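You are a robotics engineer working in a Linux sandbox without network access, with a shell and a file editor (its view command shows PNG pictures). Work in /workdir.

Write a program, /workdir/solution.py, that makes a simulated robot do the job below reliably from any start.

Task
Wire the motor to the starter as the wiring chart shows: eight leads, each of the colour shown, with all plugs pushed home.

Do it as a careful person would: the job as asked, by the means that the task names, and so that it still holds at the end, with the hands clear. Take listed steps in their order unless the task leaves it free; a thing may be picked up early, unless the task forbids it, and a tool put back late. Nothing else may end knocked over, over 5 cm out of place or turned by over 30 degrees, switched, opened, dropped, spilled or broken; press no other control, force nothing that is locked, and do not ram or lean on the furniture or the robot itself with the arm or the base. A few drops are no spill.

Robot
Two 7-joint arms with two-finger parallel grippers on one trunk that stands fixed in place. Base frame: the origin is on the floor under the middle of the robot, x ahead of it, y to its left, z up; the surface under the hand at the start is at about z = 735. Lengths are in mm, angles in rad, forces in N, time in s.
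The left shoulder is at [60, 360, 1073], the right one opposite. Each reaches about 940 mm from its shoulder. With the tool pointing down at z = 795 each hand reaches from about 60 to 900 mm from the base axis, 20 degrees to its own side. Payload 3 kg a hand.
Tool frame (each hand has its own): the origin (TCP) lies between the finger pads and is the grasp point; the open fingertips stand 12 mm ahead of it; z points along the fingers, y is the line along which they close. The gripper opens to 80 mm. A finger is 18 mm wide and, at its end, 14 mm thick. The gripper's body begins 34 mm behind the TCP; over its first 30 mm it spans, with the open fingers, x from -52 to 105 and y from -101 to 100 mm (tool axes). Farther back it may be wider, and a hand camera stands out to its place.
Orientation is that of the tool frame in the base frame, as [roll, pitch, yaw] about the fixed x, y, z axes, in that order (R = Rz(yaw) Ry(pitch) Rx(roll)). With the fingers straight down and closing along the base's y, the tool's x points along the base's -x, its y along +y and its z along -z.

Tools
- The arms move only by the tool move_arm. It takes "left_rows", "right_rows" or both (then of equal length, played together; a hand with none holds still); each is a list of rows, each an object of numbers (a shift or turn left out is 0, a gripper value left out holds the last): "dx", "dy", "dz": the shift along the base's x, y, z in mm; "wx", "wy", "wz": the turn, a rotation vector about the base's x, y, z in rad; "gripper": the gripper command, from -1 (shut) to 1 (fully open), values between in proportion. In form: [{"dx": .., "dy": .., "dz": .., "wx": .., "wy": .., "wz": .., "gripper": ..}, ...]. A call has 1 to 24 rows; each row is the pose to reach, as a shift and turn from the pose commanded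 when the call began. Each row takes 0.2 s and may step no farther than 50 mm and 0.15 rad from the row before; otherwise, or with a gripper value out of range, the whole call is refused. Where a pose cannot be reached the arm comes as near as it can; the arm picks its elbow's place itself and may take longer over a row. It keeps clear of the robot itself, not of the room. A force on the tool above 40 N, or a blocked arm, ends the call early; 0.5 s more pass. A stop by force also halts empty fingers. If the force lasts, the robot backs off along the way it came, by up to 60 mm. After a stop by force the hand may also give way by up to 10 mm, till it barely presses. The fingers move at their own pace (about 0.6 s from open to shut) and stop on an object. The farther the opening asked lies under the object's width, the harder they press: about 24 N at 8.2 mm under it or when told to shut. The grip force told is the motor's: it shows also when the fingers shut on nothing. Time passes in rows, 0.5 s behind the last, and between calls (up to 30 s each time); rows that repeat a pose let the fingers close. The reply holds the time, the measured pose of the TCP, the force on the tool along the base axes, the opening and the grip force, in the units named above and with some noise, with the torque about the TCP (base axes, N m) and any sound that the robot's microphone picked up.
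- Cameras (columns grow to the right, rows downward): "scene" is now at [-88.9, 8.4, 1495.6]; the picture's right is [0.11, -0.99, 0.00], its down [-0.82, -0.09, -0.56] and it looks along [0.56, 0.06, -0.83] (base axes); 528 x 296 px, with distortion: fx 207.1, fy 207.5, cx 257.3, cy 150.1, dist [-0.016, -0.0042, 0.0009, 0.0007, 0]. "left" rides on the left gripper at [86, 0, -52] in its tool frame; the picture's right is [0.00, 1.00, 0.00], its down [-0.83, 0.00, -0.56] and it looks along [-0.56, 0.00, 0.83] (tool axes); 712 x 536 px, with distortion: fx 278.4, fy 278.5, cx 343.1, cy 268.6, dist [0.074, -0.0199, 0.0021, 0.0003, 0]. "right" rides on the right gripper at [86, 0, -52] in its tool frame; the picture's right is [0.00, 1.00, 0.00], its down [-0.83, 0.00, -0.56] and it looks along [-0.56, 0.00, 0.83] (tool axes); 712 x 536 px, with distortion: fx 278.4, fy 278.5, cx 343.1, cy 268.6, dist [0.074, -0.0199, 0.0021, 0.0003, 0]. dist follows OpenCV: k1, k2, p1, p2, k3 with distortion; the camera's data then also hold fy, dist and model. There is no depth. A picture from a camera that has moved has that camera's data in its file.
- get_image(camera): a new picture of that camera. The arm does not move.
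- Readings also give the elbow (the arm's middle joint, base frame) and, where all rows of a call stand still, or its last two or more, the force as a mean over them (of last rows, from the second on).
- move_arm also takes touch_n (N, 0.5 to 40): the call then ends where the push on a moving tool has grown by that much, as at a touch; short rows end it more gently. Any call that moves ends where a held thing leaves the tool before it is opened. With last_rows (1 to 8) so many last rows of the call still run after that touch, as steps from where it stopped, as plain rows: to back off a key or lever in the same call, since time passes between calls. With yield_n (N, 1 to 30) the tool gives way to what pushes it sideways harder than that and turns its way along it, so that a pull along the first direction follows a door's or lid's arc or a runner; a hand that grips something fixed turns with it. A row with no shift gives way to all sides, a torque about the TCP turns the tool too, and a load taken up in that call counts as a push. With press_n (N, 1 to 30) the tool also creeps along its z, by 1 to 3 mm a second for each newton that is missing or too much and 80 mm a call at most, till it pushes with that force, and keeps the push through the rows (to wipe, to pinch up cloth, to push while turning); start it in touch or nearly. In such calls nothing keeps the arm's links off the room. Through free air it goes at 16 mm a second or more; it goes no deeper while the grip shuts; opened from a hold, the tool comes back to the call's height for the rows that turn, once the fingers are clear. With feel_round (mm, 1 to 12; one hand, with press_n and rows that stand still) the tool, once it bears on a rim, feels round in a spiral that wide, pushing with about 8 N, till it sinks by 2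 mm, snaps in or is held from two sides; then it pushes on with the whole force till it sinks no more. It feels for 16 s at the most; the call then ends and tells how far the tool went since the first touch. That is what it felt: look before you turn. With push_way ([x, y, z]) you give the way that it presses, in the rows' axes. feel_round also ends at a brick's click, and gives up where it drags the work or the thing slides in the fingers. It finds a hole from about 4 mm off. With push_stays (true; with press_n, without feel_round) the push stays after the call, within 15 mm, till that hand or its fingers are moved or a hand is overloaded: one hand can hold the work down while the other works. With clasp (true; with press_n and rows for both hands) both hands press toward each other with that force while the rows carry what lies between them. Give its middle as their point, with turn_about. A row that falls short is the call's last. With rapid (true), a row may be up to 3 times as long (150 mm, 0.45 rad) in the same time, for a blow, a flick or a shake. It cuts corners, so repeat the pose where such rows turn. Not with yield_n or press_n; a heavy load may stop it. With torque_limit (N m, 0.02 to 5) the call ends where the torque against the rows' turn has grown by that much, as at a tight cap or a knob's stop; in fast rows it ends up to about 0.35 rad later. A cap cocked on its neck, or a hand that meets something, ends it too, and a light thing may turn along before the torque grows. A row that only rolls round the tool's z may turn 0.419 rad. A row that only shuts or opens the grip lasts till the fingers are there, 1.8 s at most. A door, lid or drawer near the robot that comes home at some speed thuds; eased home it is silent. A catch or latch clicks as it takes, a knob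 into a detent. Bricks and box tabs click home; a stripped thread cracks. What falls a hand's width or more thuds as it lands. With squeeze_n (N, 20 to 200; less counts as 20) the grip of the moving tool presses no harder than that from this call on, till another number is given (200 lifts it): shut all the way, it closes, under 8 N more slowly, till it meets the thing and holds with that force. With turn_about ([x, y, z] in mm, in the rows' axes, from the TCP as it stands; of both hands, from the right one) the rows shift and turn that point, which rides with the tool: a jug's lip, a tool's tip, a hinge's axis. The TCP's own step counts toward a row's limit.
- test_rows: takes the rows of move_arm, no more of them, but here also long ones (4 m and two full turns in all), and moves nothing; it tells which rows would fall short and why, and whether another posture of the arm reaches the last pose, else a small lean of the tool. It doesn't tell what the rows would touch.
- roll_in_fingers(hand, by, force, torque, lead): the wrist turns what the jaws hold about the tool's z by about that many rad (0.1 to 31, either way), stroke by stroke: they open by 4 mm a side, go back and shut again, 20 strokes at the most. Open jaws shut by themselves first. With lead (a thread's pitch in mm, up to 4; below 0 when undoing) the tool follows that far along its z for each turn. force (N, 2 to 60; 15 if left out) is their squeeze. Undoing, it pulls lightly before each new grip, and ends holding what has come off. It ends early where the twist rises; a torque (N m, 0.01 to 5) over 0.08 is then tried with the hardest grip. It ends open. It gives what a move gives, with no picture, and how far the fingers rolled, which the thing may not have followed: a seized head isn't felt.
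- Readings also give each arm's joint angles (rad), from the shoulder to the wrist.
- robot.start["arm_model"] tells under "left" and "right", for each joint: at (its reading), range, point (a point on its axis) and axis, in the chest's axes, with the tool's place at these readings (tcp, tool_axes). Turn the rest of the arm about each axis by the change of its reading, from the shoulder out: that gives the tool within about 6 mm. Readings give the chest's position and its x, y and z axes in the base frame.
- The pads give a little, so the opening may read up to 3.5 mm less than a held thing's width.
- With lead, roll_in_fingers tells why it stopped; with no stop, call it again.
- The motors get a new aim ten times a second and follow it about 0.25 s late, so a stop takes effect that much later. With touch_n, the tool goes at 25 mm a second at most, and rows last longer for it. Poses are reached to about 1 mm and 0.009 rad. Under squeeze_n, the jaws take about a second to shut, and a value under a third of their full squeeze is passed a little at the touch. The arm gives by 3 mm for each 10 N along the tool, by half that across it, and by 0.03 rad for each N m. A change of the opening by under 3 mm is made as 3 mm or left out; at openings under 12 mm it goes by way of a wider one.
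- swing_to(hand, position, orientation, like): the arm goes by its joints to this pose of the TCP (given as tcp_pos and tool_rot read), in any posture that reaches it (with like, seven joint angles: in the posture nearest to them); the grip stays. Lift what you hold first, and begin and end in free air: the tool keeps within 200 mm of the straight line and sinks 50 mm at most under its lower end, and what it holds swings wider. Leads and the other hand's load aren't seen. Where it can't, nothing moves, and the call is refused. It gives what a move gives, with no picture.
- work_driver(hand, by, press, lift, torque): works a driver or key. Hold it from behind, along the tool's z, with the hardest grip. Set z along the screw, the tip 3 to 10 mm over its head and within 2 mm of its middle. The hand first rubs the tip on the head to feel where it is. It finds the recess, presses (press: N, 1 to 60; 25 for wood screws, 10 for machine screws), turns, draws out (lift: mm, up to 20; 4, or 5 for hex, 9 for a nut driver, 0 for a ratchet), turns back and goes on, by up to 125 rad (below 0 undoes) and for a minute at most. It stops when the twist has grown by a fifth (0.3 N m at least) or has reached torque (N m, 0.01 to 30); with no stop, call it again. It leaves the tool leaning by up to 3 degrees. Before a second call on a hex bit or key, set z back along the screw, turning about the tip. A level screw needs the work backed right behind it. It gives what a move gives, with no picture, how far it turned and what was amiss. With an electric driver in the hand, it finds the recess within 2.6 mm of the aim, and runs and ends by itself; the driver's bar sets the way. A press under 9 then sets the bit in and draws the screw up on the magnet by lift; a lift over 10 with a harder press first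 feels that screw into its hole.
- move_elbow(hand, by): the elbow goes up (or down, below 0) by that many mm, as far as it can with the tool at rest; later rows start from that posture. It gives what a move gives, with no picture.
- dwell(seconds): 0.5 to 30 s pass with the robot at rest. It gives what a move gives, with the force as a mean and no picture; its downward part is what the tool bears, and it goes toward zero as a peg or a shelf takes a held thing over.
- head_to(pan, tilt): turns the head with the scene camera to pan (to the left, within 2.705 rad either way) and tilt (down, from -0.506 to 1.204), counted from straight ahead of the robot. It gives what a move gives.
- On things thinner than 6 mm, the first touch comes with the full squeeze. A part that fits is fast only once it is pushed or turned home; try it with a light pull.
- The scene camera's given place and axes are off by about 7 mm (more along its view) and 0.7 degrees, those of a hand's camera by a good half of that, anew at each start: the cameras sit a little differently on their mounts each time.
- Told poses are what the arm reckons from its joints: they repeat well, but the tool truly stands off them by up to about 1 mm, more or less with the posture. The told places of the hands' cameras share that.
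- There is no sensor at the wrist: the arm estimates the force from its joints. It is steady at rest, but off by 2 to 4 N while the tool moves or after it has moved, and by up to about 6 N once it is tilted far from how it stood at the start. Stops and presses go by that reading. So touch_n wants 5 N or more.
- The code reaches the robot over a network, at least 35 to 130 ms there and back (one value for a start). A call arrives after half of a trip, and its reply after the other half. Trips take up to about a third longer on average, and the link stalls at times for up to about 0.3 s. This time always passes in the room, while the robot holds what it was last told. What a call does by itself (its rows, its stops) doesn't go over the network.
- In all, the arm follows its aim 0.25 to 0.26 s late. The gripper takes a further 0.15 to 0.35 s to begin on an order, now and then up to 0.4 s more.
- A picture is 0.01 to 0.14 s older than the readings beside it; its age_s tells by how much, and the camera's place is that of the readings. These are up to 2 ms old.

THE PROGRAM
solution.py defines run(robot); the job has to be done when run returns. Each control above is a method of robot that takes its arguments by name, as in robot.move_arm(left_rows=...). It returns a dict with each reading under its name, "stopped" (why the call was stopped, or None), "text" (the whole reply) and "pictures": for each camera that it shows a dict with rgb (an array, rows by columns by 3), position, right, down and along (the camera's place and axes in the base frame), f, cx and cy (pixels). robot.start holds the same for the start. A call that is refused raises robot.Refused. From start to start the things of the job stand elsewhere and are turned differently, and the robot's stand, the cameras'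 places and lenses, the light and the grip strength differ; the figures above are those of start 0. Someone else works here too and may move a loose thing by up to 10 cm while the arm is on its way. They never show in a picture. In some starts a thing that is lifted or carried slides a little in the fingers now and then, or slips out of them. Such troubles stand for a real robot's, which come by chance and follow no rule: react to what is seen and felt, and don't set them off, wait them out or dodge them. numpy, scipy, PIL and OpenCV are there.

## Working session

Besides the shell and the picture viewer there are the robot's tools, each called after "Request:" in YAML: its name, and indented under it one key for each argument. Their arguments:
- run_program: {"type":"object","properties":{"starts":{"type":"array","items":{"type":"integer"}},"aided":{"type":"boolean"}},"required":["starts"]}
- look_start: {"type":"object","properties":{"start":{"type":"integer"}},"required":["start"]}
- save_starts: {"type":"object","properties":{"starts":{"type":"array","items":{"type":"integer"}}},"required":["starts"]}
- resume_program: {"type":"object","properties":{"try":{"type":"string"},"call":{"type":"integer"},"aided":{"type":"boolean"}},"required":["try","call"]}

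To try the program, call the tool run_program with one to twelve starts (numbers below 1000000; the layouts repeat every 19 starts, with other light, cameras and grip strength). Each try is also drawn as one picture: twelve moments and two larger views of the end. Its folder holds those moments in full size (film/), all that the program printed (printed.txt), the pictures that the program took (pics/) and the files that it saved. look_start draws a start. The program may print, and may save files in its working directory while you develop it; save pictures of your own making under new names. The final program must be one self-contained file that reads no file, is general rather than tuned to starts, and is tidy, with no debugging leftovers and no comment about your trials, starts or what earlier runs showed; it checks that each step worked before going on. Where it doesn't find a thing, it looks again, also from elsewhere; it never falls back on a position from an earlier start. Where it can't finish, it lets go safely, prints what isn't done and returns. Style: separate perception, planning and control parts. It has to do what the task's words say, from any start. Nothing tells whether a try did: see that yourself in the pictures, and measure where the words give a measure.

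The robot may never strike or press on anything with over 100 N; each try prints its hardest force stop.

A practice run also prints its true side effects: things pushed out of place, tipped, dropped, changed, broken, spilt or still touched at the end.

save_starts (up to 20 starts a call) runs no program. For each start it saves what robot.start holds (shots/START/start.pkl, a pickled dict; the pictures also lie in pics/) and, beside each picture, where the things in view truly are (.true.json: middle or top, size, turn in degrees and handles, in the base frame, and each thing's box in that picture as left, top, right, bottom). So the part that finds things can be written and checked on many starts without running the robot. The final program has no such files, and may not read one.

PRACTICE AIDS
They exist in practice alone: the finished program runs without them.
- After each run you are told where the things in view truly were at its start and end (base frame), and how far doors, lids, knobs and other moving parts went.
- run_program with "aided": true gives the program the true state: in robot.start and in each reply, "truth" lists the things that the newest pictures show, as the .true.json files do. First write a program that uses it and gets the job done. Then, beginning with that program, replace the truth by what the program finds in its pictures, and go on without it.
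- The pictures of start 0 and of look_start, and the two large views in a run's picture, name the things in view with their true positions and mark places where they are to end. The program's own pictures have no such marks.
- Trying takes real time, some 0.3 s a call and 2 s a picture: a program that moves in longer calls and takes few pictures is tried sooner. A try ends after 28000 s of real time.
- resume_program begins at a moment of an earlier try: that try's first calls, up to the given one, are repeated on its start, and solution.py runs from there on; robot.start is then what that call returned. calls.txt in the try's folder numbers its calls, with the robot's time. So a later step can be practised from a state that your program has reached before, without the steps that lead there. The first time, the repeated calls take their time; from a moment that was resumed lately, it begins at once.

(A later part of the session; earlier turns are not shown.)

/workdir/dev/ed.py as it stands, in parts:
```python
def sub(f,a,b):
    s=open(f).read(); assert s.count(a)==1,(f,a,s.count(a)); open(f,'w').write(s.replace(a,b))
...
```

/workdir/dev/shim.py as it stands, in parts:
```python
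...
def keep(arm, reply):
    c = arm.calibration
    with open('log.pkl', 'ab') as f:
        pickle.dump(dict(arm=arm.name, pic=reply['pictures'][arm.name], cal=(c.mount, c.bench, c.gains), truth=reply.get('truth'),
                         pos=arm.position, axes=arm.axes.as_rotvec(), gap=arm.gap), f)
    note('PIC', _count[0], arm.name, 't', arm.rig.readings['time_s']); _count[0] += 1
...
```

```bash
cd /workdir && cat src/50_arm.py && cat src/00_head.py
```

```text
# ----------------------------------------------------------------------------- control: the arms

class Arm:
    """One arm, moved in the bench frame."""

    def __init__(self, rig, name):
        self.rig, self.name = rig, name
        self.side = 1 if name == "left" else -1
        self.calibration = Calibration()

    def reading(self, key):
        return self.rig.readings[f"{self.name}_{key}"]

    @property
    def position(self):
        return self.calibration.to_bench(self.reading("tcp_pos"))

    @property
    def axes(self):
        fingers_down = Rotation.from_euler("xyz", [np.pi, 0, np.pi])
        return self.calibration.turn.inv() * Rotation.from_euler("xyz", self.reading("tool_rot")) * fingers_down.inv()

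    @property
    def gap(self):
        return self.reading("finger_gap")

    @property
    def force(self):
        return self.calibration.turn.apply(self.reading("ft_force"), inverse=True)

    @property
    def reach(self):
        return Reach(self.side, self.calibration.to_bench([60.0, self.side * 360.0, 1073.0]))

    def picture(self):
        """A picture from the hand's camera, taken once the arm has come to rest."""
        time.sleep(0.3)
        self.rig.readings = self.rig.robot.get_image(camera=self.name)
        keep(self, self.rig.readings)  #DEV
        return self.rig.readings["pictures"][self.name]

    def view(self):
        return View(self.picture(), self.calibration)

    def rows(self, waypoints, opening=None, step=40.0, sway=1):
        """Rows that lead through the (position, axes) waypoints; None keeps what was before.

        Each row is the mean of sway successive ones: a load that swings with that period stays calm.
        """
        start, start_axes = self.position, self.axes
        here, here_axes = start, start_axes
        path = [np.zeros(6)] * (sway - 1)
        for there, there_axes in waypoints:
            there = here if there is None else np.asarray(there, float)
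            there_axes = here_axes if there_axes is None else there_axes
            turn = (there_axes * here_axes.inv()).as_rotvec()
            count = int(np.ceil(max(np.linalg.norm(there - here) / step, np.linalg.norm(turn) / 0.13, 1)))
            for part in np.arange(1, count + 1) / count:
                shift = here + part * (there - here) - start
                turned = Rotation.from_rotvec(part * turn) * here_axes * start_axes.inv()
                path.append(self.calibration.turn.apply([shift, turned.as_rotvec()]).ravel())
            here, here_axes = there, there_axes
        path += path[-1:] * (sway - 1)
        gripper = {} if opening is None else {"gripper": float(np.clip(opening / 40 - 1, -1, 1))}
        return [dict(zip(("dx", "dy", "dz", "wx", "wy", "wz"), np.mean(path[k:k + sway], axis=0).tolist()), **gripper)
                for k in range(len(path) - sway + 1)]

    def follow(self, waypoints, opening=None, step=40.0, sway=1, rest=0, **options):
        """Moves through the waypoints; tells whether nothing stopped the hand."""
        rows = self.rows(waypoints, opening, step, sway)
        return self.rig.play({self.name: rows + rows[-1:] * rest}, **options)

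    def is_at(self, position, axes, slack):
        return (np.linalg.norm(self.position - position) < slack
                and (axes is None or (self.axes * axes.inv()).magnitude() < slack / 130))

    def move(self, position=None, axes=None, **options):
        return self.follow([(position, axes)], **options)

    def settle(self, position, axes, tolerance):
        """Takes out what is left of the error after a move to this pose."""
        for _ in range(3):
            if np.linalg.norm(self.position - position) > tolerance:
                self.move(position, axes, step=20.0)

    def set_fingers(self, opening):
        return self.move(opening=opening, rest=2)

    def rise(self, height):
        return self.move(np.append(self.position[:2], max(height, self.position[2])))

    def withdraw(self):
        """Takes the hand up and out to its own side."""
        rest = np.array([self.reach.shoulder[0] + 320, self.side * 540.0, 325.0])
        if np.linalg.norm(self.position - rest) > 30:
            self.rise(130)
            self.move(rest, hand_axes())
"""Wires a motor to its starter with eight patch leads, as the chart on the wall shows.

Lengths are in mm. Unless a name says otherwise, places are given in the bench frame: its origin
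lies on the table under the middle of the row of sockets, x runs into the sockets, y to the left
and z up. The leads therefore lie at negative x.
"""
import time
from contextlib import suppress
from dataclasses import dataclass, field, replace
from itertools import permutations, product

import cv2
import numpy as np
from scipy import ndimage
from scipy.optimize import least_squares, linear_sum_assignment
from scipy.spatial.transform import Rotation

# ----------------------------------------------------------------------------- the equipment

TABLE_HEIGHT = 735.0
SOCKET_HEIGHT = 34.0
SOCKET_Y = np.array([232.0 - 30 * i for i in range(8)] + [-22.0 - 30 * i for i in range(8)])
SOCKETS = np.stack([np.zeros(16), SOCKET_Y, np.full(16, SOCKET_HEIGHT)], axis=1)
BOXES = (list(range(8)), list(range(8, 16)))        # the sockets of the motor and of the starter
RING_RADIUS, RING_WINDOW = 6.5, 8.5
LABELS = SOCKETS + [0.0, 0.0, 16.7]
LABEL_SIZE = np.array([28.0, 16.8])
CHART_DEPTH = 85.0                  # the chart hangs about this far behind the sockets

COLOURS = ("red", "yellow", "blue", "green", "white")
PLUG_RADIUS = 6.0
BODY_FRONT, BODY_REAR, BOOT_END, PIN_TIP = 14.2, -14.3, -24.5, 28.0     # along a plug, from its middle
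CABLE_LENGTH = 370.0
HOME_DEPTH = PIN_TIP - BODY_FRONT
SNUG, HOME_TOLERANCE = 0.6, 1.2     # a plug that stands out more is pressed in again; is not home

FINGER_LENGTH = 12.0                # from the TCP to the fingertips
HAND_OUTLINE = np.array([(x, side * y, z) for side in (1, -1)      # the lowest corners of the gripper's body
                         for x, y, z in ((52, 45, 43), (31, 101, 34), (-115, 45, 34))])

X, Y, Z = np.eye(3)


def unit(v):
    return v / np.maximum(np.linalg.norm(v, axis=-1, keepdims=True), 1e-9)


def heading(yaw, pitch=0.0):
    """Unit vector that is turned by yaw to the left of x and raised by pitch."""
    return np.array([np.cos(yaw) * np.cos(pitch), np.sin(yaw) * np.cos(pitch), np.sin(pitch)])


def wrap(angle):
    return (angle + np.pi) % (2 * np.pi) - np.pi


def hand_axes(yaw=0.0, pitch=0.0, roll=0.0):
    """A hand's turn from fingers down and camera behind; it then holds a plug along heading(yaw, pitch)."""
    return Rotation.from_euler("ZYX", [yaw, -pitch, roll])
```

```bash
cd /workdir && cat src/70_rig.py src/80_job.py
```

```text
class Rig:
    """The robot with its latest readings and the sounds that it has heard."""

    def __init__(self, robot):
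        self.robot = robot
        self.readings = robot.start
        self.sounds = ""
        self.left, self.right = Hand(self, "left"), Hand(self, "right")
        self.arms = (self.left, self.right)

    def play(self, rows_of, **options):
        """Plays rows for one or both hands, in as many calls as it takes."""
        length = max(map(len, rows_of.values()))
        rows_of = {name: rows + rows[-1:] * (length - len(rows)) for name, rows in rows_of.items()}
        for first in range(0, length, 24):
            call = {f"{name}_rows": [rebased(row, rows[first - 1]) if first else row
                                     for row in rows[first:first + 24]] for name, rows in rows_of.items()}
            self.readings = self.robot.move_arm(**call, **options)
            self.sounds += " ".join(line for line in self.readings["text"].splitlines() if line.startswith("heard"))
            note("move", list(call), [np.round(a.position, 1) for a in self.arms if a.name in rows_of], (self.readings["stopped"] or "")[:90], self.readings["text"].count("heard") and self.sounds[-30:], options, self.readings["time_s"])  #DEV
            if self.readings["stopped"]:
                return False
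        return True


def rebased(row, origin):
    """The row as a shift and turn from an earlier row."""
    turn, earlier = (Rotation.from_rotvec([r["wx"], r["wy"], r["wz"]]) for r in (row, origin))
    shift = {key: row[key] - origin[key] for key in ("dx", "dy", "dz")}
    return {**row, **shift, **dict(zip(("wx", "wy", "wz"), map(float, (turn * earlier.inv()).as_rotvec())))}


# ----------------------------------------------------------------------------- the job

SEARCH_PITCH = np.radians(25)
SEARCH_POSES = ((1, 60.0), (-1, 60.0), (1, 250.0), (-1, -150.0))    # this or the other hand, y in the base frame
CALIBRATION_POSES = ((-170, 110, 150, 0, 10, 0), (-100, 110, 60, 0, 0, 0), (-130, 160, 90, -25, 0, 0),
                     (-130, 80, 90, 25, 0, 0), (-110, 110, 140, 0, -20, 0), (-140, 110, 130, 0, 0, 18),
                     (-140, 110, 130, 0, 0, -18), (-35, 127, 115, 0, 0, 0))   # x, y, z, yaw, pitch, roll
MOST_STEPS = 70


class Job:
    def __init__(self, robot):
        self.rig = Rig(robot)
        self.panel = None
        self.planner = None
        self.home = set()
        self.steps = 0

    def call(self, side):
        """Sends the other hand out of the way and gives this one."""
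        hand, other = self.rig.arms[::side]
        other.withdraw()
        return hand

    # getting to know the bench

    def find_boxes(self, side):
        """For each box, the rough frame in which it stands as in SOCKETS."""
        for looking_side, y in SEARCH_POSES:
            hand = self.call(looking_side * side)
            place = hand.calibration.to_bench([380, y, TABLE_HEIGHT + 215])
            hand.move(place, hand_axes(pitch=SEARCH_PITCH), opening=80)
            if frames := find_socket_rows(View(hand.picture(), Calibration())):
                return np.array(frames) + TABLE_HEIGHT * np.append(Z, 0)
        raise Mishap("the sockets were not found")

    def calibrate_hand(self, side, own):
        """Calibrates a hand's camera on the box on its side, in that box's frame; gives the box."""
        for shift in (0, 25, -20):
            frames = self.find_boxes(side)
            hand = self.call(side)
            hand.calibration = Calibration(bench=frames[own])
            pictures = []
            for x, y, z, *angles in CALIBRATION_POSES:
                hand.move([x, side * (y - shift), z], hand_axes(*np.radians(angles)), opening=80)
                pictures.append(hand.picture())
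            fitted = calibrate(pictures, frames, own)
            note("cal", hand.name, fitted and (fitted.mount[:3], np.degrees(fitted.mount[3:]), fitted.bench[:3], np.degrees(fitted.bench[3])))  #DEV
            if fitted:
                hand.calibration = replace(fitted, gains=white_balance(View(pictures[0], fitted), BOXES[own]))
                return Box(BOXES[own], View(pictures[-1], hand.calibration))
        raise Mishap(f"the {hand.name} camera could not be calibrated")

    def calibrate_hands(self):
        """Calibrates both hands and brings them and the boxes into the bench frame."""
        boxes = self.calibrate_hand(1, 0), self.calibrate_hand(-1, 1)
        x, y, _, yaw = bench_frame([hand.calibration.bench for hand in self.rig.arms])
        for hand, box in zip(self.rig.arms, boxes):
            own = hand.calibration
            hand.calibration = replace(own, bench=np.array([x, y, own.bench[2], yaw]))
            box.put(hand.calibration.to_bench(own.to_base(box.middle)), own.bench[3] - yaw)
            note("boxpose", box.pose[:2], np.degrees(box.yaw))  #DEV
        self.panel = Panel(*boxes)

    def find_lost_boxes(self):
        for side, box in ((1, self.panel.motor), (-1, self.panel.starter)):
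            for across in (0, 70, -70):
                if box.lost:
                    hand = self.call(side)
                    hand.move(box.middle + [-200, across, 180], hand_axes(pitch=SEARCH_PITCH), opening=80)
                    box.search(hand.view())

    def read_wires(self):
        for side, x, z in ((1, -60, 345), (-1, -60, 345), (1, -100, 355), (-1, -30, 335)):
            hand = self.call(side)
            hand.move([x, 0, z], hand_axes(pitch=np.radians(45)), opening=80)
            wires = read_chart(hand.view(), self.panel.motor, self.panel.starter)
            hand.move([-130, side * 150, 300], hand_axes())
            note("chart", wires and [(w.colour, w.motor, w.starter) for w in wires])  #DEV
            if wires:
                return wires
        raise Mishap("the chart could not be read")

    def overview(self, shift=0.0):
        """Pictures of the whole table, each hand looking at its own half."""
        views = []
        for y in (420.0, 150.0):
            poses = {hand: hand.reach.within(np.array([-190.0, hand.side * y + shift, 245.0])) for hand in self.rig.arms}
            self.rig.play({hand.name: hand.rows([(pose, hand_axes())], opening=80) for hand, pose in poses.items()})
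            views += [hand.view() for hand in self.rig.arms]
        return views

    def set_up(self):
        self.calibrate_hands()
        wires = self.read_wires()
        reaches = [hand.reach for hand in self.rig.arms]
        self.planner = Planner(wires, reaches, self.panel, find_table_top(self.overview()))

    # wiring

    def choose_step(self):
        """Looks the table over, from elsewhere again if need be, until a step is found."""
        for shift in (0.0, 60.0, -60.0):
            table = TableMap(self.overview(shift), self.panel, (-400, 0), (-660, 660))
            if step := self.planner.next_step(table, last_resort=shift < 0):
                note("STEP", step.side, show(step.plug) if step.plug else step.grip, "->", step.socket, step.route[-1:] , "cost", step.cost)  #DEV
                return step
        raise Mishap("no lead that is still needed was found within reach")

    def check(self, hand, socket):
        """Presses a socket's plug in if it stands out and notes whether it is home; tells if there is one."""
        box, colour = self.panel.box_of(socket), self.planner.colours[socket]
        seen = hand.inspect(box, socket, colour)
        if seen and seen[1] > SNUG:
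            hand.press_home(*seen)
            seen = hand.inspect(box, socket, colour)
        if seen and seen[1] < HOME_TOLERANCE:
            self.home.add(socket)
        return bool(seen)

    def pick_up(self, hand, step):
        if step.plug is None:
            hand.take_cable(step.grip)
        elif step.plug.socket is None:
            hand.take(step.plug, step.grip, self.panel, self.planner.top)
        else:
            socket = step.plug.socket
            pulled = hand.unplug(self.panel.box_of(socket), socket, step.plug.colour)
            self.planner.plugged.discard(socket)
            self.home.discard(socket)
            if not pulled:
                raise Mishap(f"a {step.plug.colour} plug has come out of its socket")

    def carry_out(self, hand, step):
        self.pick_up(hand, step)
        if step.route:
            hand.lay(step.far_end, step.route)
        else:
            hand.lift()
        if step.socket is None:
            hand.put_down()
            return
        hand.plug_in(self.panel.box_of(step.socket), step.socket)
        self.planner.plugged.add(step.socket)
        self.check(hand, step.socket)

    def recover(self, hand, step):
        """Frees the hand after a mishap: a whole lead is laid aside, a second plug is put back."""
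        if hand.held and step.socket not in self.planner.plugged:
            hand.rise(105)
            with suppress(Mishap):
                if step.route:
                    hand.lay(hand.position - 120 * X, parking_route(self.panel, hand.side * 450.0, hand.side))
                else:
                    hand.go([(step.grip.place + 100 * Z, step.grip.axes)], step=20)
            hand.put_down()
        elif step.plug is None:
            hand.put_down()
        else:
            hand.let_go(max(hand.gap, 16))
        self.find_lost_boxes()

    def attempt(self, step):
        hand = self.call(step.side)
        try:
            self.carry_out(hand, step)
        except Mishap as mishap:
            print(f"Trying again: {mishap}.")
            note("MISHAP", mishap)  #DEV
            self.planner.failures.append(step)
            self.recover(hand, step)

    def wire_up(self):
        """Takes step after step until every socket has a plug."""
        while len(self.planner.plugged) < len(SOCKETS):
            self.steps += 1
            if self.steps > MOST_STEPS:
                raise Mishap("too many steps have failed")
            self.attempt(self.choose_step())

    def check_all(self):
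        """Looks at every plug once more and seats anew those that stand out."""
        self.home.clear()
        for socket in sorted(self.planner.plugged):
            step = self.planner.reseating_step(socket)
            hand = self.call(step.side)
            try:
                if not self.check(hand, socket):
                    self.planner.plugged.discard(socket)
                elif socket not in self.home:
                    self.attempt(step)
            except Mishap as mishap:
                print(f"Socket {socket + 1} from the left could not be checked: {mishap}.")
                self.recover(hand, step)

    def run(self):
        try:
            self.set_up()
            for _ in range(3):
                self.wire_up()
                self.check_all()
                if len(self.home) == len(SOCKETS):
                    break
        except (Mishap, self.rig.robot.Refused) as trouble:
            print(f"Giving up: {trouble}.")
        for hand in self.rig.arms:
            if hand.held:
                hand.put_down()
            hand.withdraw()
        missing = [socket + 1 for socket in range(len(SOCKETS)) if socket not in self.home]
        print(f"Not done: no plug is home in sockets {missing}, counted from the left." if missing
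              else "All eight leads are wired as the chart shows, with all plugs home.")


def run(robot):
    Job(robot).run()
```

```bash
cd /workdir && python3 - <<'E'
import sys; sys.path.insert(0,'dev')
from ed import sub
sub('src/50_arm.py','''        time.sleep(0.3)
        self.rig.readings = self.rig.robot.get_image(camera=self.name)
        keep(self, self.rig.readings)  #DEV
        return self.rig.readings["pictures"][self.name]
''','''        self.rig.readings = self.rig.robot.dwell(seconds=0.5)
        reply = self.rig.robot.get_image(camera=self.name)
        keep(self, reply)  #DEV
        return reply["pictures"][self.name]
''')
sub('src/00_head.py','import time\n','')
E
cat dev/shim.py; python3 dev/build.py; cat src/60_skills.py
```

```text
import pickle, os
np.set_printoptions(precision=1, suppress=True, linewidth=200)
_count = [0]
def note(*a):
    with open('dev.txt', 'a') as f:
        print(*[('%.2f' % x if isinstance(x, (float, np.floating)) else x) for x in a], file=f)
def keep(arm, reply):
    c = arm.calibration
    with open('log.pkl', 'ab') as f:
        pickle.dump(dict(arm=arm.name, pic=reply['pictures'][arm.name], cal=(c.mount, c.bench, c.gains), truth=reply.get('truth'),
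                         pos=arm.position, axes=arm.axes.as_rotvec(), gap=arm.gap), f)
    note('PIC', _count[0], arm.name, 't', arm.rig.readings['time_s']); _count[0] += 1
def show(p):
    return '%s %s y%.0f p%.1f s%.2f' % (p.colour, np.round(p.middle, 1), np.degrees(p.yaw), np.degrees(p.pitch), p.score)
def spy(arm, tag):
    if tag == 'miss':
        arm.picture()
    else:
        r = arm.rig.robot.get_image(camera='scene')
        t = r.get('truth') or []
        note('SPY', tag, arm.position, [(np.round(arm.calibration.to_bench(p['centre'])), p['yaw'] - 90, p['tilt']) for p in t if p['name'].endswith('plug') and p['centre'][2] > 750])
# ----------------------------------------------------------------------------- control: handling leads

ROCKING = np.radians([0, 0, 0, 0, 2, 2, 0, -4, -2, -2, 0, 4])       # a turn about the pin's tip for each push
SAG = 0.6                                                           # how far the hand sinks as it moves forward


class Mishap(Exception):
    """A step did not work; the table has to be looked at anew."""


class Hand(Arm):
    """An arm that takes, lays and plugs in; held is the plug between its fingers, in the hand's frame."""
    held = None

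    def go(self, waypoints, slack=8.0, **options):
        """Moves through the waypoints and checks that the hand has arrived with what it held."""
        unhindered = self.follow(waypoints, **options)
        if self.held and self.gap < 7:
            colour, self.held = self.held.colour, None
            raise Mishap(f"a {colour} plug left the fingers")
        if not (unhindered and self.is_at(*waypoints[-1], slack)):
            raise Mishap(f"the {self.name} hand did not get where it was sent")

    def in_hand(self, plug):
        back = self.axes.inv()
        return plug.moved(back, -back.apply(self.position))

    @property
    def held_plug(self):
        return self.held.moved(self.axes, self.position)

    def come_down(self, grip, height, opening, entries=(0.0,)):
        """Brings the open fingers round a grip's place, with their tips at this height.

        They come down at the first of the entries, as shifts from the place, where nothing is under them.
        """
        place = np.append(grip.place[:2], height + FINGER_LENGTH)
        for entry in entries:
            above = place + entry + 20 * Z
            self.go([(above, grip.axes)], opening=opening, step=25)
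            self.settle(above, grip.axes, 0.8)
            self.move(place + entry, grip.axes, step=6, touch_n=8)
            note("down", entry, self.position - place)  #DEV
            if self.position[2] - FINGER_LENGTH < max(grip.place[2] - 1.0, height + 1.0):
                if np.any(entry):
                    self.move(place, grip.axes, step=5, touch_n=10)
                return
            self.move(above, grip.axes)
        raise Mishap("something is in the fingers' way")

    def shut_on(self, plug):
        self.set_fingers(0)
        note("shut", self.gap, self.reading("gripper_force"))  #DEV
        if not 9 < self.gap < 12.7:
            raise Mishap(f"the fingers missed a {plug.colour} plug")
        held = self.in_hand(plug)
        self.held = replace(held, middle=np.array([np.hypot(*held.middle[:2]), 0, held.middle[2]]), yaw=0.0)

    def let_go(self, opening):
        self.held = None
        self.set_fingers(opening)
        self.move(self.position + 30 * Z, step=12)
        self.rise(115)

    # loose leads

    def look_closely(self, plug, grip, panel, top):
        """Measures a loose plug from two sides; gives it with a map of its surroundings."""
        views = []
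        for across in (30, -30):
            above = np.append(laid_out(np.array([-15.0, across]), plug.middle, grip.yaw), 75)
            self.go([(self.reach.within(above), hand_axes(grip.yaw))], slack=50, opening=30)
            views.append(self.view())
        x, y, _ = plug.middle
        table = TableMap(views, panel, (x - 70, x + 70), (y - 70, y + 70))
        found = [p for p in find_plugs(table, top, plug.colour, 3)
                 if np.linalg.norm(p.middle - plug.middle) < 15 and abs(wrap(p.yaw - plug.yaw)) < 0.6]
        if not found:
            raise Mishap(f"a {plug.colour} plug is no longer where it was")
        return fit_lying_plug(views, found[0]), table

    def take(self, plug, grip, panel, top):
        """Grips a loose plug by its body; the fingertips stay above cables that lie beside it."""
        plug, table = self.look_closely(plug, grip, panel, top)
        grip = plan_grip(plug, self.reach, panel)
        if grip is None:
            raise Mishap(f"a {plug.colour} plug lies out of the hand's reach")
        note("close", show(plug), "crowd", crowding(table, grip), "back", np.linalg.norm(grip.place - plug.middle), "lean", grip.lean)  #DEV
        tips = 4.8 if crowding(table, grip) > 0.02 else 2.2 + 5 * grip.lean
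        opening = 20 + 22 * abs(wrap(grip.yaw - plug.yaw))
        self.come_down(grip, max(tips, grip.place[2] - 4.5), opening, (0.0, clearest_entry(table, plug, grip)))
        self.shut_on(plug)

    def take_cable(self, grip):
        """Pinches a cable off the table."""
        self.go([(grip.place + 90 * Z, grip.axes)], opening=20)
        self.come_down(grip, 0.3, 20)
        self.set_fingers(0)
        note("shut on cable", self.gap, self.position)  #DEV

    def lay(self, far_end, route):
        """Lifts the whole lead off the table and lets it down again along the route."""
        above = self.reach.within(np.array([np.clip(far_end[0] + 60, -160, -40), far_end[1], HANG_HEIGHT]))
        self.go([(self.position + 30 * Z, None)], slack=40, step=15)
        self.go([(above, hand_axes())], slack=90, step=30, sway=3)
        self.go([self.reach.pose_at(route[0])], slack=170, step=42, sway=6)
        self.go([self.reach.pose_at(point) for point in route[1:]], slack=30, step=26)

    def lift(self):
        self.go([(self.position + 30 * Z, None), (np.append(self.position[:2], 105), None)], step=15)

    def put_down(self):
        """Sets what is held on the table under the hand and lets go."""
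        self.move(np.append(self.position[:2], 14.5), step=8, touch_n=8)
        self.let_go(24)

    # plugs and sockets

    def look_at(self, box, position, axes, **options):
        """A picture of a box from about this pose, by which the box has been found anew."""
        for across in (0, 25, -25):
            self.go([(position + across * Y, axes)], step=25, **options)
            view = self.view()
            if box.follow(view):
                note("box", box.sockets[0], box.pose[:2], np.degrees(box.yaw))  #DEV
                return view
        box.lost = True
        raise Mishap("a terminal box is not where it was")

    def aim(self, box, socket):
        """Measures the held plug above its socket; gives the hand's pose with the pin just before the hole."""
        earlier, view = (self.look_at(box, *holding_pose(self.held, box.place(SOCKETS[socket] + tip), box.yaw))
                         for tip in ([-15, 0, 75], [-5, 0, 54]))
        was = self.held  #DEV
        self.held = self.in_hand(fit_held_plug(view, earlier, self.held_plug))
        note("held", show(was), "| firm", show(self.held))  #DEV
        if not -MOST_LEAN < self.held.pitch < MOST_NOD + 0.07 or self.held.middle[0] < -4:
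            raise Mishap(f"a {self.held.colour} plug has slid too far in the fingers")
        return holding_pose(self.held, box.place(SOCKETS[socket] - 5 * X) + SAG * Z, box.yaw)

    def depth_in(self, box, socket):
        return (self.held_plug.at(PIN_TIP) - box.place(SOCKETS[socket])) @ heading(box.yaw)

    def find_hole(self, box, socket):
        """Sets the pin into the socket, feeling round for it if need be; tells whether it went in."""
        before = self.position  #DEV
        way = heading(box.yaw)
        self.move(self.position + 10.5 * way, step=3.5, touch_n=8)
        note("probe", self.depth_in(box, socket), self.force, self.position - before)  #DEV
        if self.depth_in(box, socket) < 3.5:
            self.move(rest=2, press_n=10, feel_round=6, push_way=self.calibration.turn.apply(way).tolist())
            note("feel", self.depth_in(box, socket), self.position - before)  #DEV
        return self.depth_in(box, socket) > 3.5

    def push_home(self, box, socket):
        """Pushes until the plug snaps in, rocking one that binds; the box may yield a little meanwhile."""
        way = heading(box.yaw)
        self.move(self.position + (HOME_DEPTH + 4 - self.depth_in(box, socket)) * way, step=3, touch_n=24)
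        note("push", self.depth_in(box, socket), self.force, self.rig.sounds)  #DEV
        for angle in ROCKING:
            if "snap" in self.rig.sounds or self.depth_in(box, socket) > HOME_DEPTH + 4.5:
                break
            tip, turn = self.held_plug.at(PIN_TIP), Rotation.from_rotvec(angle * np.cross(Z, way))
            stroke = np.clip((24 + self.force @ way) / 3, 0, 3)
            self.move(tip + turn.apply(self.position - tip) + stroke * way, turn * self.axes, touch_n=24)
            note("push", self.depth_in(box, socket), self.force, self.rig.sounds, np.degrees(angle))  #DEV
        return "snap" in self.rig.sounds

    def plug_in(self, box, socket):
        """Plugs in the held plug and lets go of it once it has snapped in."""
        for _ in range(2):
            position, axes = self.aim(box, socket)
            self.go([(position + 45 * Z, axes), (position, axes)], step=15)
            self.settle(position, axes, 0.6)
            self.rig.sounds = ""
            if self.find_hole(box, socket) and self.push_home(box, socket):
                self.let_go(16)
                return
            position = position - 6 * heading(box.yaw)
            self.move(position, axes, step=5)
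            self.go([(position + 45 * Z, axes)], step=15)
        raise Mishap(f"a {self.held.colour} plug does not go into its socket")

    def inspect(self, box, socket, colour):
        """The plug in a socket and how far it stands out from home, or None if none is seen there."""
        for across in (0, 18):
            view = self.look_at(box, box.place(SOCKETS[socket] + [-35, across, 81]), hand_axes(box.yaw), opening=40)
            if seen := fit_seated_plug(view, colour, box, socket):
                return seen
        return None

    def take_seated(self, plug):
        """Grips a seated plug between its neighbours."""
        self.come_down(Grip(plug.at(-3), plug.yaw), SOCKET_HEIGHT - 4.5, 16)
        self.shut_on(plug)

    def press_home(self, plug, out):
        """Pushes in a plug that stands out by this much."""
        self.take_seated(plug)
        self.move(self.position + (out + 4) * heading(plug.yaw), step=1.5, touch_n=24)
        note("press", out, self.force, self.rig.sounds[-20:])  #DEV
        self.let_go(16)

    def unplug(self, box, socket, colour):
        """Pulls a plug out of its socket; tells whether there was one."""
        seen = self.inspect(box, socket, colour)
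        if seen:
            self.take_seated(seen[0])
            self.move(self.position - 28 * heading(box.yaw), step=4)
        return bool(seen)
```

Request:
run_program:
  starts: [11]
  aided: true

```text
start 11: the program ran to its end; ended at 1394 s after 980 calls; force stops 0; side effects: none; picture: runs/023_start11/film.png
truly, at the start (base frame, mm): red patch lead middle [489.0, 383.0, 738.0]; red plug middle [607.0, 360.0, 741.0], turned 61.0 degrees; red plug middle [572.0, 297.0, 741.0], turned 61.0 degrees; yellow patch lead middle [435.0, -319.0, 737.0]; yellow plug middle [553.0, -303.0, 741.0], turned 81.0 degrees; yellow plug middle [541.0, -373.0, 741.0], turned 81.0 degrees; blue patch lead middle [490.0, 246.0, 738.0]; blue plug middle [609.0, 251.0, 741.0], turned 75.0 degrees; blue plug middle [590.0, 181.0, 741.0], turned 75.0 degrees; yellow patch lead middle [484.0, 111.0, 738.0]; yellow plug middle [600.0, 141.0, 741.0], turned 87.0 degrees; yellow plug middle [596.0, 69.0, 741.0], turned 87.0 degrees; blue patch lead middle [410.0, -66.0, 737.0]; blue plug middle [528.0, -41.0, 741.0], turned 91.0 degrees; blue plug middle [518.0, -108.0, 741.0], turned 83.0 degrees; red patch lead middle [503.0, -223.0, 738.0]
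truly, at the end (base frame, mm): red patch lead middle [572.0, 148.0, 750.0]; red plug middle [664.0, 20.0, 769.0], turned 88.0 degrees; yellow patch lead middle [571.0, 118.0, 753.0]; yellow plug middle [663.0, -10.0, 769.0], turned 88.0 degrees; blue patch lead middle [581.0, 16.0, 751.0]; blue plug middle [664.0, 158.0, 769.0], turned 92.0 degrees; blue plug middle [659.0, -130.0, 769.0], turned 87.0 degrees; yellow patch lead middle [581.0, 45.0, 752.0]; yellow plug middle [664.0, 188.0, 769.0], turned 92.0 degrees; yellow plug middle [660.0, -100.0, 769.0], turned 87.0 degrees; blue patch lead middle [576.0, 91.0, 757.0]; blue plug middle [662.0, -40.0, 769.0], turned 88.0 degrees; blue plug middle [663.0, 218.0, 769.0], turned -89.0 degrees; red patch lead middle [560.0, 31.0, 750.0]; red plug middle [665.0, 128.0, 769.0], turned 91.0 degrees; red plug middle [661.0, -70.0, 769.0], turned 88.0 degrees
Trying again: the fingers missed a blue plug.
Trying again: the fingers missed a blue plug.
All eight leads are wired as the chart shows, with all plugs home.
```

```bash
cd /workdir && grep -v -E "^(move|PIC|box |rings)" runs/023_start11/dev.txt | cut -c1-170 | head -150
```

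```text
cal left (array([ 1.2, -7.3, -0.3]), array([-0.1,  0.1,  0.4]), array([677. ,  48.2, 735.2]), np.float64(0.6044876004258737))
cal right (array([ 0.7,  0.4, -1.2]), array([-0.1,  0.4,  0.4]), array([672.1,  39.4, 735.4]), np.float64(0.05437830659710343))
boxpose [-1.2  4.4] 0.55
boxpose [-4.8 -4.4] 0.00
likeness [0.9900000095367432, 0.9900000095367432, 0.9700000286102295, 0.9900000095367432, 0.9900000095367432, 0.9900000095367432, 0.9900000095367432, 0.9900000095367432] 
likeness [0.9700000286102295, 0.9800000190734863, 0.9800000190734863, 0.9800000190734863, 0.9900000095367432, 0.9900000095367432, 0.9800000190734863, 0.9900000095367432] 
chart [('red', 0, 8), ('yellow', 1, 9), ('blue', 2, 10), ('yellow', 3, 12), ('blue', 4, 13), ('red', 5, 11), ('green', 6, 14), ('white', 7, 15)]
SURVEY [] [('red', 2, 0.0), ('red', 2, 0.0), ('yellow', 2, 0.0), ('yellow', 2, 0.0), ('blue', 2, 0.0), ('blue', 1, 0.0), ('blue', 1, 0.0), ('green', 2, 0.0), ('white', 2,
STEP -1 blue [-147.   -85.5    6. ] y0 p0.0 s1.24 -> None [array([ -89.8, -573. ,   40. ])] cost 8.73
close blue [-150.5  -84.9    6. ] y0 p0.0 s0.72 crowd 0.00 back 3.00 lean 0.00
down 0.00 [-0.3  0.2  0.1]
shut 10.90 26.00
SURVEY [] [('red', 2, 0.0), ('red', 2, 0.0), ('yellow', 2, 0.0), ('yellow', 2, 0.0), ('blue', 2, 0.0), ('blue', 2, 0.0), ('green', 2, 0.0), ('white', 2, 0.0)]
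STEP -1 red [ -63.  -313.5    6. ] y-7 p0.0 s1.13 -> None [array([ -89.8, -513. ,   40. ])] cost 6.79
close red [ -65.7 -312.6    6. ] y-5 p0.0 s0.73 crowd 0.00 back 3.00 lean 0.00
down 0.00 [0.3 0.4 0.1]
shut 10.60 26.20
SURVEY [] [('red', 2, 0.0), ('red', 2, 0.0), ('yellow', 2, 0.0), ('yellow', 2, 4.0), ('blue', 2, 0.0), ('blue', 2, 0.0), ('green', 2, 0.0), ('white', 2, 0.0)]
STEP 1 yellow [-73.5  97.5   6. ] y0 p0.0 s1.18 -> None [array([-87.2, 565. ,  40. ])] cost 5.36
close yellow [-78.9  98.    6. ] y-5 p-0.0 s0.63 crowd 0.00 back 3.00 lean 0.00
down 0.00 [ 0.  -0.4  0.1]
shut 10.60 25.70
SURVEY [] [('red', 2, 0.0), ('red', 2, 0.0), ('yellow', 2, 4.0), ('yellow', 2, 0.0), ('blue', 2, 0.0), ('blue', 2, 0.0), ('green', 2, 16.0), ('white', 2, 0.0)]
STEP -1 white [-105. -120.    6.] y0 p0.0 s0.95 -> 15 [array([ -84.8, -236.4,  140. ])] cost 0.66
close white [-109.9 -119.4    6. ] y-3 p0.0 s0.99 crowd 0.00 back 3.00 lean 0.00
down 0.00 [0.6 1.2 0.4]
shut 10.60 26.20
held white [ 2.8  0.  -8.5] y0 p0.2 s0.99 | firm white [ 5.1  0.1 -9.7] y0 p3.4 s1.01
probe 4.75 [-0.6  2.7  1. ] [10.   0.1 -1. ]
push 15.70 [-9.6  1.4  1.7] heard: snap
seated 15 white [ -19.6 -235.8   34. ] y-0 p-0.0 s0.97 out -0.01
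SURVEY [15] [('red', 2, 0.0), ('red', 2, 0.0), ('yellow', 2, 5.0), ('yellow', 2, 0.0), ('blue', 2, 0.0), ('blue', 2, 0.0), ('green', 2, 16.0), ('white', 1, 0.0)]
STEP 1 white [-202.5  -16.5    6. ] y82 p0.0 s1.22 -> 7 [] cost 0.17
close white [-203.8  -19.8    6. ] y84 p-0.0 s0.97 crowd 0.00 back 3.00 lean 0.00
down 0.00 [ 0.2 -0.  -0. ]
shut 10.60 25.90
held white [ 3.   0.  -8.1] y0 p0.1 s0.97 | firm white [ 4.1  0.5 -8. ] y1 p3.2 s1.17
probe 1.55 [ 0.7  1.1 -0.2] [ 6.5 -0.   0. ]
feel 7.89 [12.9  1.1  0.5]
push 14.95 [-11.1   1.6   2.2] heard: snap
seated 7 white [-14.5  26.3  34. ] y1 p-0.0 s0.97 out -0.34
SURVEY [7, 15] [('red', 2, 0.0), ('red', 2, 0.0), ('yellow', 2, 5.0), ('yellow', 2, 0.0), ('blue', 2, 0.0), ('blue', 2, 0.0), ('green', 2, 16.0)]
STEP 1 blue [-64.5 207.    6. ] y-15 p0.0 s1.23 -> 4 [array([-80.8, 116.2, 140. ])] cost 0.43
close blue [-69.7 208.9   6. ] y-16 p0.0 s0.73 crowd 0.00 back 3.00 lean 0.00
down 0.00 [-0.9 -0.   0.2]
shut 10.60 26.00
held blue [ 3.7  0.  -8.1] y0 p0.1 s0.73 | firm blue [ 3.2  0.2 -8.3] y-0 p0.2 s0.96
probe 5.15 [ 1.7 -1.3 -0.7] [ 9.1  0.1 -1. ]
push 13.11 [-12.2   0.5   0.8] heard: snap
seated 4 blue [-14.6 116.7  34. ] y1 p0.2 s0.66 out -0.13
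SURVEY [4, 7, 15] [('red', 2, 0.0), ('red', 2, 0.0), ('yellow', 2, 4.0), ('yellow', 2, 0.0), ('blue', 2, 0.0), ('blue', 1, 0.0), ('green', 2, 16.0)]
STEP -1 blue [-183.  -133.5    6. ] y-90 p0.0 s1.19 -> 13 [] cost 0.00
close blue [-182.7 -131.4    6. ] y-89 p0.0 s0.73 crowd 0.00 back 3.00 lean 0.00
down 0.00 [ 0.3 -0.1  0.1]
shut 10.60 26.30
held blue [ 3.   0.  -8.3] y0 p0.1 s0.73 | firm blue [ 2.4  0.1 -8.4] y-0 p0.9 s0.97
probe 3.26 [-5.9  2.3 -1.5] [ 7.9  0.3 -1.2]
feel 8.61 [13.3  1.3  0.9]
push 13.35 [-13.3  -0.3   1.3] heard: snap
seated 13 blue [ -18.6 -176.    34. ] y-1 p0.1 s0.68 out 0.07
SURVEY [4, 7, 13, 15] [('red', 2, 0.0), ('red', 2, 0.0), ('yellow', 2, 5.0), ('yellow', 2, 0.0), ('blue', 2, 0.0), ('green', 2, 17.0)]
STEP 1 red [-102.   253.5    6. ] y-30 p0.0 s1.12 -> 8 [array([-84.4, -26.4, 140. ])] cost 0.33
close red [-106.4  255.5    6. ] y-29 p-0.0 s0.73 crowd 0.00 back 3.00 lean 0.00
down 0.00 [-0.1 -0.9 -0.3]
shut 10.60 25.50
held red [ 2.8  0.  -8.1] y0 p-0.1 s0.73 | firm red [ 3.5 -0.  -9.4] y-0 p2.7 s0.97
probe 4.23 [-5.5  0.3 -0.6] [ 9.2 -0.3 -1.6]
push 14.70 [-18.6   4.2   5.1] heard: snap
seated 8 red [-17.2 -24.1  34. ] y-0 p0.0 s0.71 out 0.17
SURVEY [4, 7, 8, 13, 15] [('red', 2, 0.0), ('red', 1, 0.0), ('yellow', 2, 5.0), ('yellow', 2, 0.0), ('blue', 2, 0.0), ('green', 2, 16.0)]
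STEP 1 red [-207.   220.5    6. ] y98 p0.0 s1.07 -> 0 [] cost 0.00
close red [-206.7  217.6    6. ] y95 p-0.0 s0.72 crowd 0.00 back 3.00 lean 0.00
down 0.00 [-0.5  0.5 -1.1]
shut 10.90 25.70
held red [ 2.8  0.  -7.2] y0 p-0.1 s0.72 | firm red [ 3.   0.6 -7. ] y0 p-0.2 s0.97
probe 4.49 [ 1.3  1.  -1.5] [ 9.3  0.3 -0.5]
push 13.40 [-14.9   0.   -0.4] heard: snap
seated 0 red [-16.1 236.4  34. ] y1 p0.1 s0.74 out -0.18
SURVEY [0, 4, 7, 8, 13, 15] [('red', 2, 0.0), ('yellow', 2, 4.0), ('yellow', 2, 0.0), ('blue', 2, 0.0), ('green', 2, 15.0)]
STEP 1 yellow [-78.  565.5   6. ] y0 p0.0 s1.24 -> 3 [array([-80.9, 146.6, 140. ])] cost 0.40
close yellow [-83.  564.4   6. ] y-0 p-0.0 s0.62 crowd 0.00 back 3.00 lean 0.00
down 0.00 [ 0.6 -0.5 -0.2]
shut 10.60 26.00
held yellow [ 2.8  0.  -8.7] y0 p0.1 s0.62 | firm yellow [ 0.9  0.4 -7.3] y-0 p-4.7 s1.03
probe 4.23 [ 1.6  0.6 -0.4] [ 9.   0.1 -0.5]
push 12.75 [-15.    0.9   0.8] heard: snap
seated 3 yellow [-13.9 146.1  34.1] y1 p0.3 s0.67 out -0.21
SURVEY [0, 3, 4, 7, 8, 13, 15] [('red', 2, 0.0), ('yellow', 2, 4.0), ('yellow', 1, 0.0), ('blue', 2, 0.0), ('green', 2, 0.0)]
STEP -1 yellow [-207.     4.5    6. ] y-75 p0.0 s1.21 -> 12 [] cost 0.07
close yellow [-207.2    2.9    6. ] y-78 p0.0 s0.65 crowd 0.00 back 3.00 lean 0.00
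down 0.00 [0.8 0.1 0.3]
shut 10.60 25.90
held yellow [ 3.1  0.  -8.3] y0 p0.1 s0.65 | firm yellow [ 2.7 -0.1 -8.3] y-0 p0.3 s1.05
probe 3.41 [-5.3  1.1 -1.2] [ 9.1  0.1 -0.8]
feel 9.53 [15.3 -0.3 -1. ]
push 13.88 [-10.4   0.8   1.2] heard: snap
seated 12 yellow [ -17.9 -145.8   34. ] y-0 p0.1 s0.69 out 0.05
SURVEY [0, 3, 4, 7, 8, 12, 13, 15] [('red', 2, 0.0), ('yellow', 2, 4.0), ('blue', 2, 0.0), ('green', 2, 0.0)]
STEP -1 red [ -82.5 -516.     6. ] y0 p0.0 s1.18 -> 11 [array([ -83.8, -115.9,  140. ])] cost 0.80
close red [ -86.9 -514.7    6.6] y-1 p-5.9 s0.76 crowd 0.00 back 3.00 lean 0.00
down 0.00 [-1.3  0.3 -0.8]
shut 10.90 25.90
held red [ 3.6  0.  -7. ] y0 p-5.8 s0.76 | firm red [ 3.1 -0.1 -6.9] y-0 p-5.4 s0.90
probe 2.76 [-2.9  2.4 -3.1] [ 7.9 -0.2 -2.2]
feel 9.49 [14.7 -0.7 -0.1]
push 14.14 [-10.6   0.    0.7] heard: snap
seated 11 red [ -17.9 -115.7   34. ] y-1 p0.0 s0.70 out -0.03
SURVEY [0, 3, 4, 7, 8, 11, 12, 13, 15] [('red', 1, 0.0), ('yellow', 2, 0.0), ('blue', 2, 0.0), ('green', 2, 0.0)]
STEP 1 red [-178.5  139.5    6. ] y90 p0.0 s1.00 -> 5 [] cost 0.03
close red [-178.9  137.8    6. ] y87 p-0.0 s0.75 crowd 0.00 back 3.00 lean 0.00
down 0.00 [-0.4  0.4  0.1]
shut 10.90 26.00
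held red [ 2.9  0.  -8.2] y0 p0.1 s0.75 | firm red [ 3.3 -0.1 -7.8] y-0 p-0.1 s0.94
probe 3.94 [-6.3 -1.5 -2.6] [ 9.1 -0.8 -0.3]
push 13.99 [-16.7   0.3  -6. ] heard: snap
seated 5 red [-13.3  85.8  34. ] y1 p0.1 s0.72 out -0.13
SURVEY [0, 3, 4, 5, 7, 8, 11, 12, 13, 15] [('yellow', 2, 0.0), ('blue', 2, 0.0), ('green', 2, 0.0)]
STEP -1 yellow [-135.  -418.5    6. ] y-7 p0.0 s1.25 -> 9 [array([-83.2, -55.9, 140. ])] cost 0.94
close yellow [-138.3 -417.4    6. ] y-10 p-0.0 s0.65 crowd 0.00 back 3.00 lean 0.00
down 0.00 [ 0.5 -0.1 -0.3]
shut 10.60 25.40
held yellow [ 2.6  0.  -7.9] y0 p0.1 s0.65 | firm yellow [ 2.2 -0.4 -7.9] y-0 p0.4 s1.06
probe 3.56 [-5.6 -1.3  0.7] [ 8.9 -0.  -1. ]
push 13.90 [-16.7  -2.1   2.4] heard: snap
seated 9 yellow [-16.2 -55.3  34. ] y-1 p0.1 s0.68 out -0.11
SURVEY [0, 3, 4, 5, 7, 8, 9, 11, 12, 13, 15] [('yellow', 1, 0.0), ('blue', 2, 0.0), ('green', 2, 0.0)]
STEP 1 yellow [-187.5  205.5    6. ] y90 p0.0 s1.19 -> 1 [] cost 0.00
close yellow [-188.1  203.     6. ] y92 p-0.0 s0.63 crowd 0.00 back 3.00 lean 0.00
down 0.00 [-0.  -0.2 -0.5]
shut 10.90 26.00
held yellow [ 3.2  0.  -7.8] y0 p-0.1 s0.63 | firm yellow [ 3.3  0.5 -7.5] y0 p-0.0 s1.02
probe 3.83 [ 2.1  0.7 -1.4] [ 8.4  0.9 -0.6]
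push 12.99 [-18.    0.7   3.1] heard: snap
seated 1 yellow [-15.1 206.   34.1] y1 p0.2 s0.66 out -0.37
SURVEY [0, 1, 3, 4, 5, 7, 8, 9, 11, 12, 13, 15] [('blue', 2, 0.0), ('green', 2, 0.0)]
STEP 1 green [-55.5 463.5   6. ] y-15 p0.0 s1.17 -> 6 [array([-79.5,  56.1, 140. ])] cost 0.98
close green [-58.7 464.3   6. ] y-16 p-0.0 s0.72 crowd 0.00 back 3.00 lean 0.14
down 0.00 [ 0.4 -0.7 -0.1]
shut 10.60 25.90
held green [ 1.3  0.  -9.2] y0 p-7.9 s0.72 | firm green [ 0.9  0.2 -9.5] y0 p-7.1 s0.96
probe 5.27 [-3.3 -0.3 -3.7] [ 9.6 -0.4 -1.1]
push 12.97 [-21.6   2.6   1.7] heard: snap
seated 6 green [-11.8  55.7  34.1] y1 p0.2 s0.67 out -0.09
SURVEY [0, 1, 3, 4, 5, 6, 7, 8, 9, 11, 12, 13, 15] [('blue', 2, 0.0), ('green', 1, 0.0)]
STEP -1 green [-172.5 -190.5    6. ] y-82 p0.0 s1.09 -> 14 [] cost 0.00
close green [-172.6 -191.2    6. ] y-85 p-0.0 s0.75 crowd 0.00 back 3.00 lean 0.00
down 0.00 [-0.6 -0.1  0.8]
shut 10.60 26.00
held green [ 2.8  0.  -8.9] y0 p0.2 s0.75 | firm green [ 2.8  0.  -9. ] y-0 p-0.1 s1.00
probe 3.66 [-6.1  2.8 -0.4] [ 8.3  0.3 -1.6]
```

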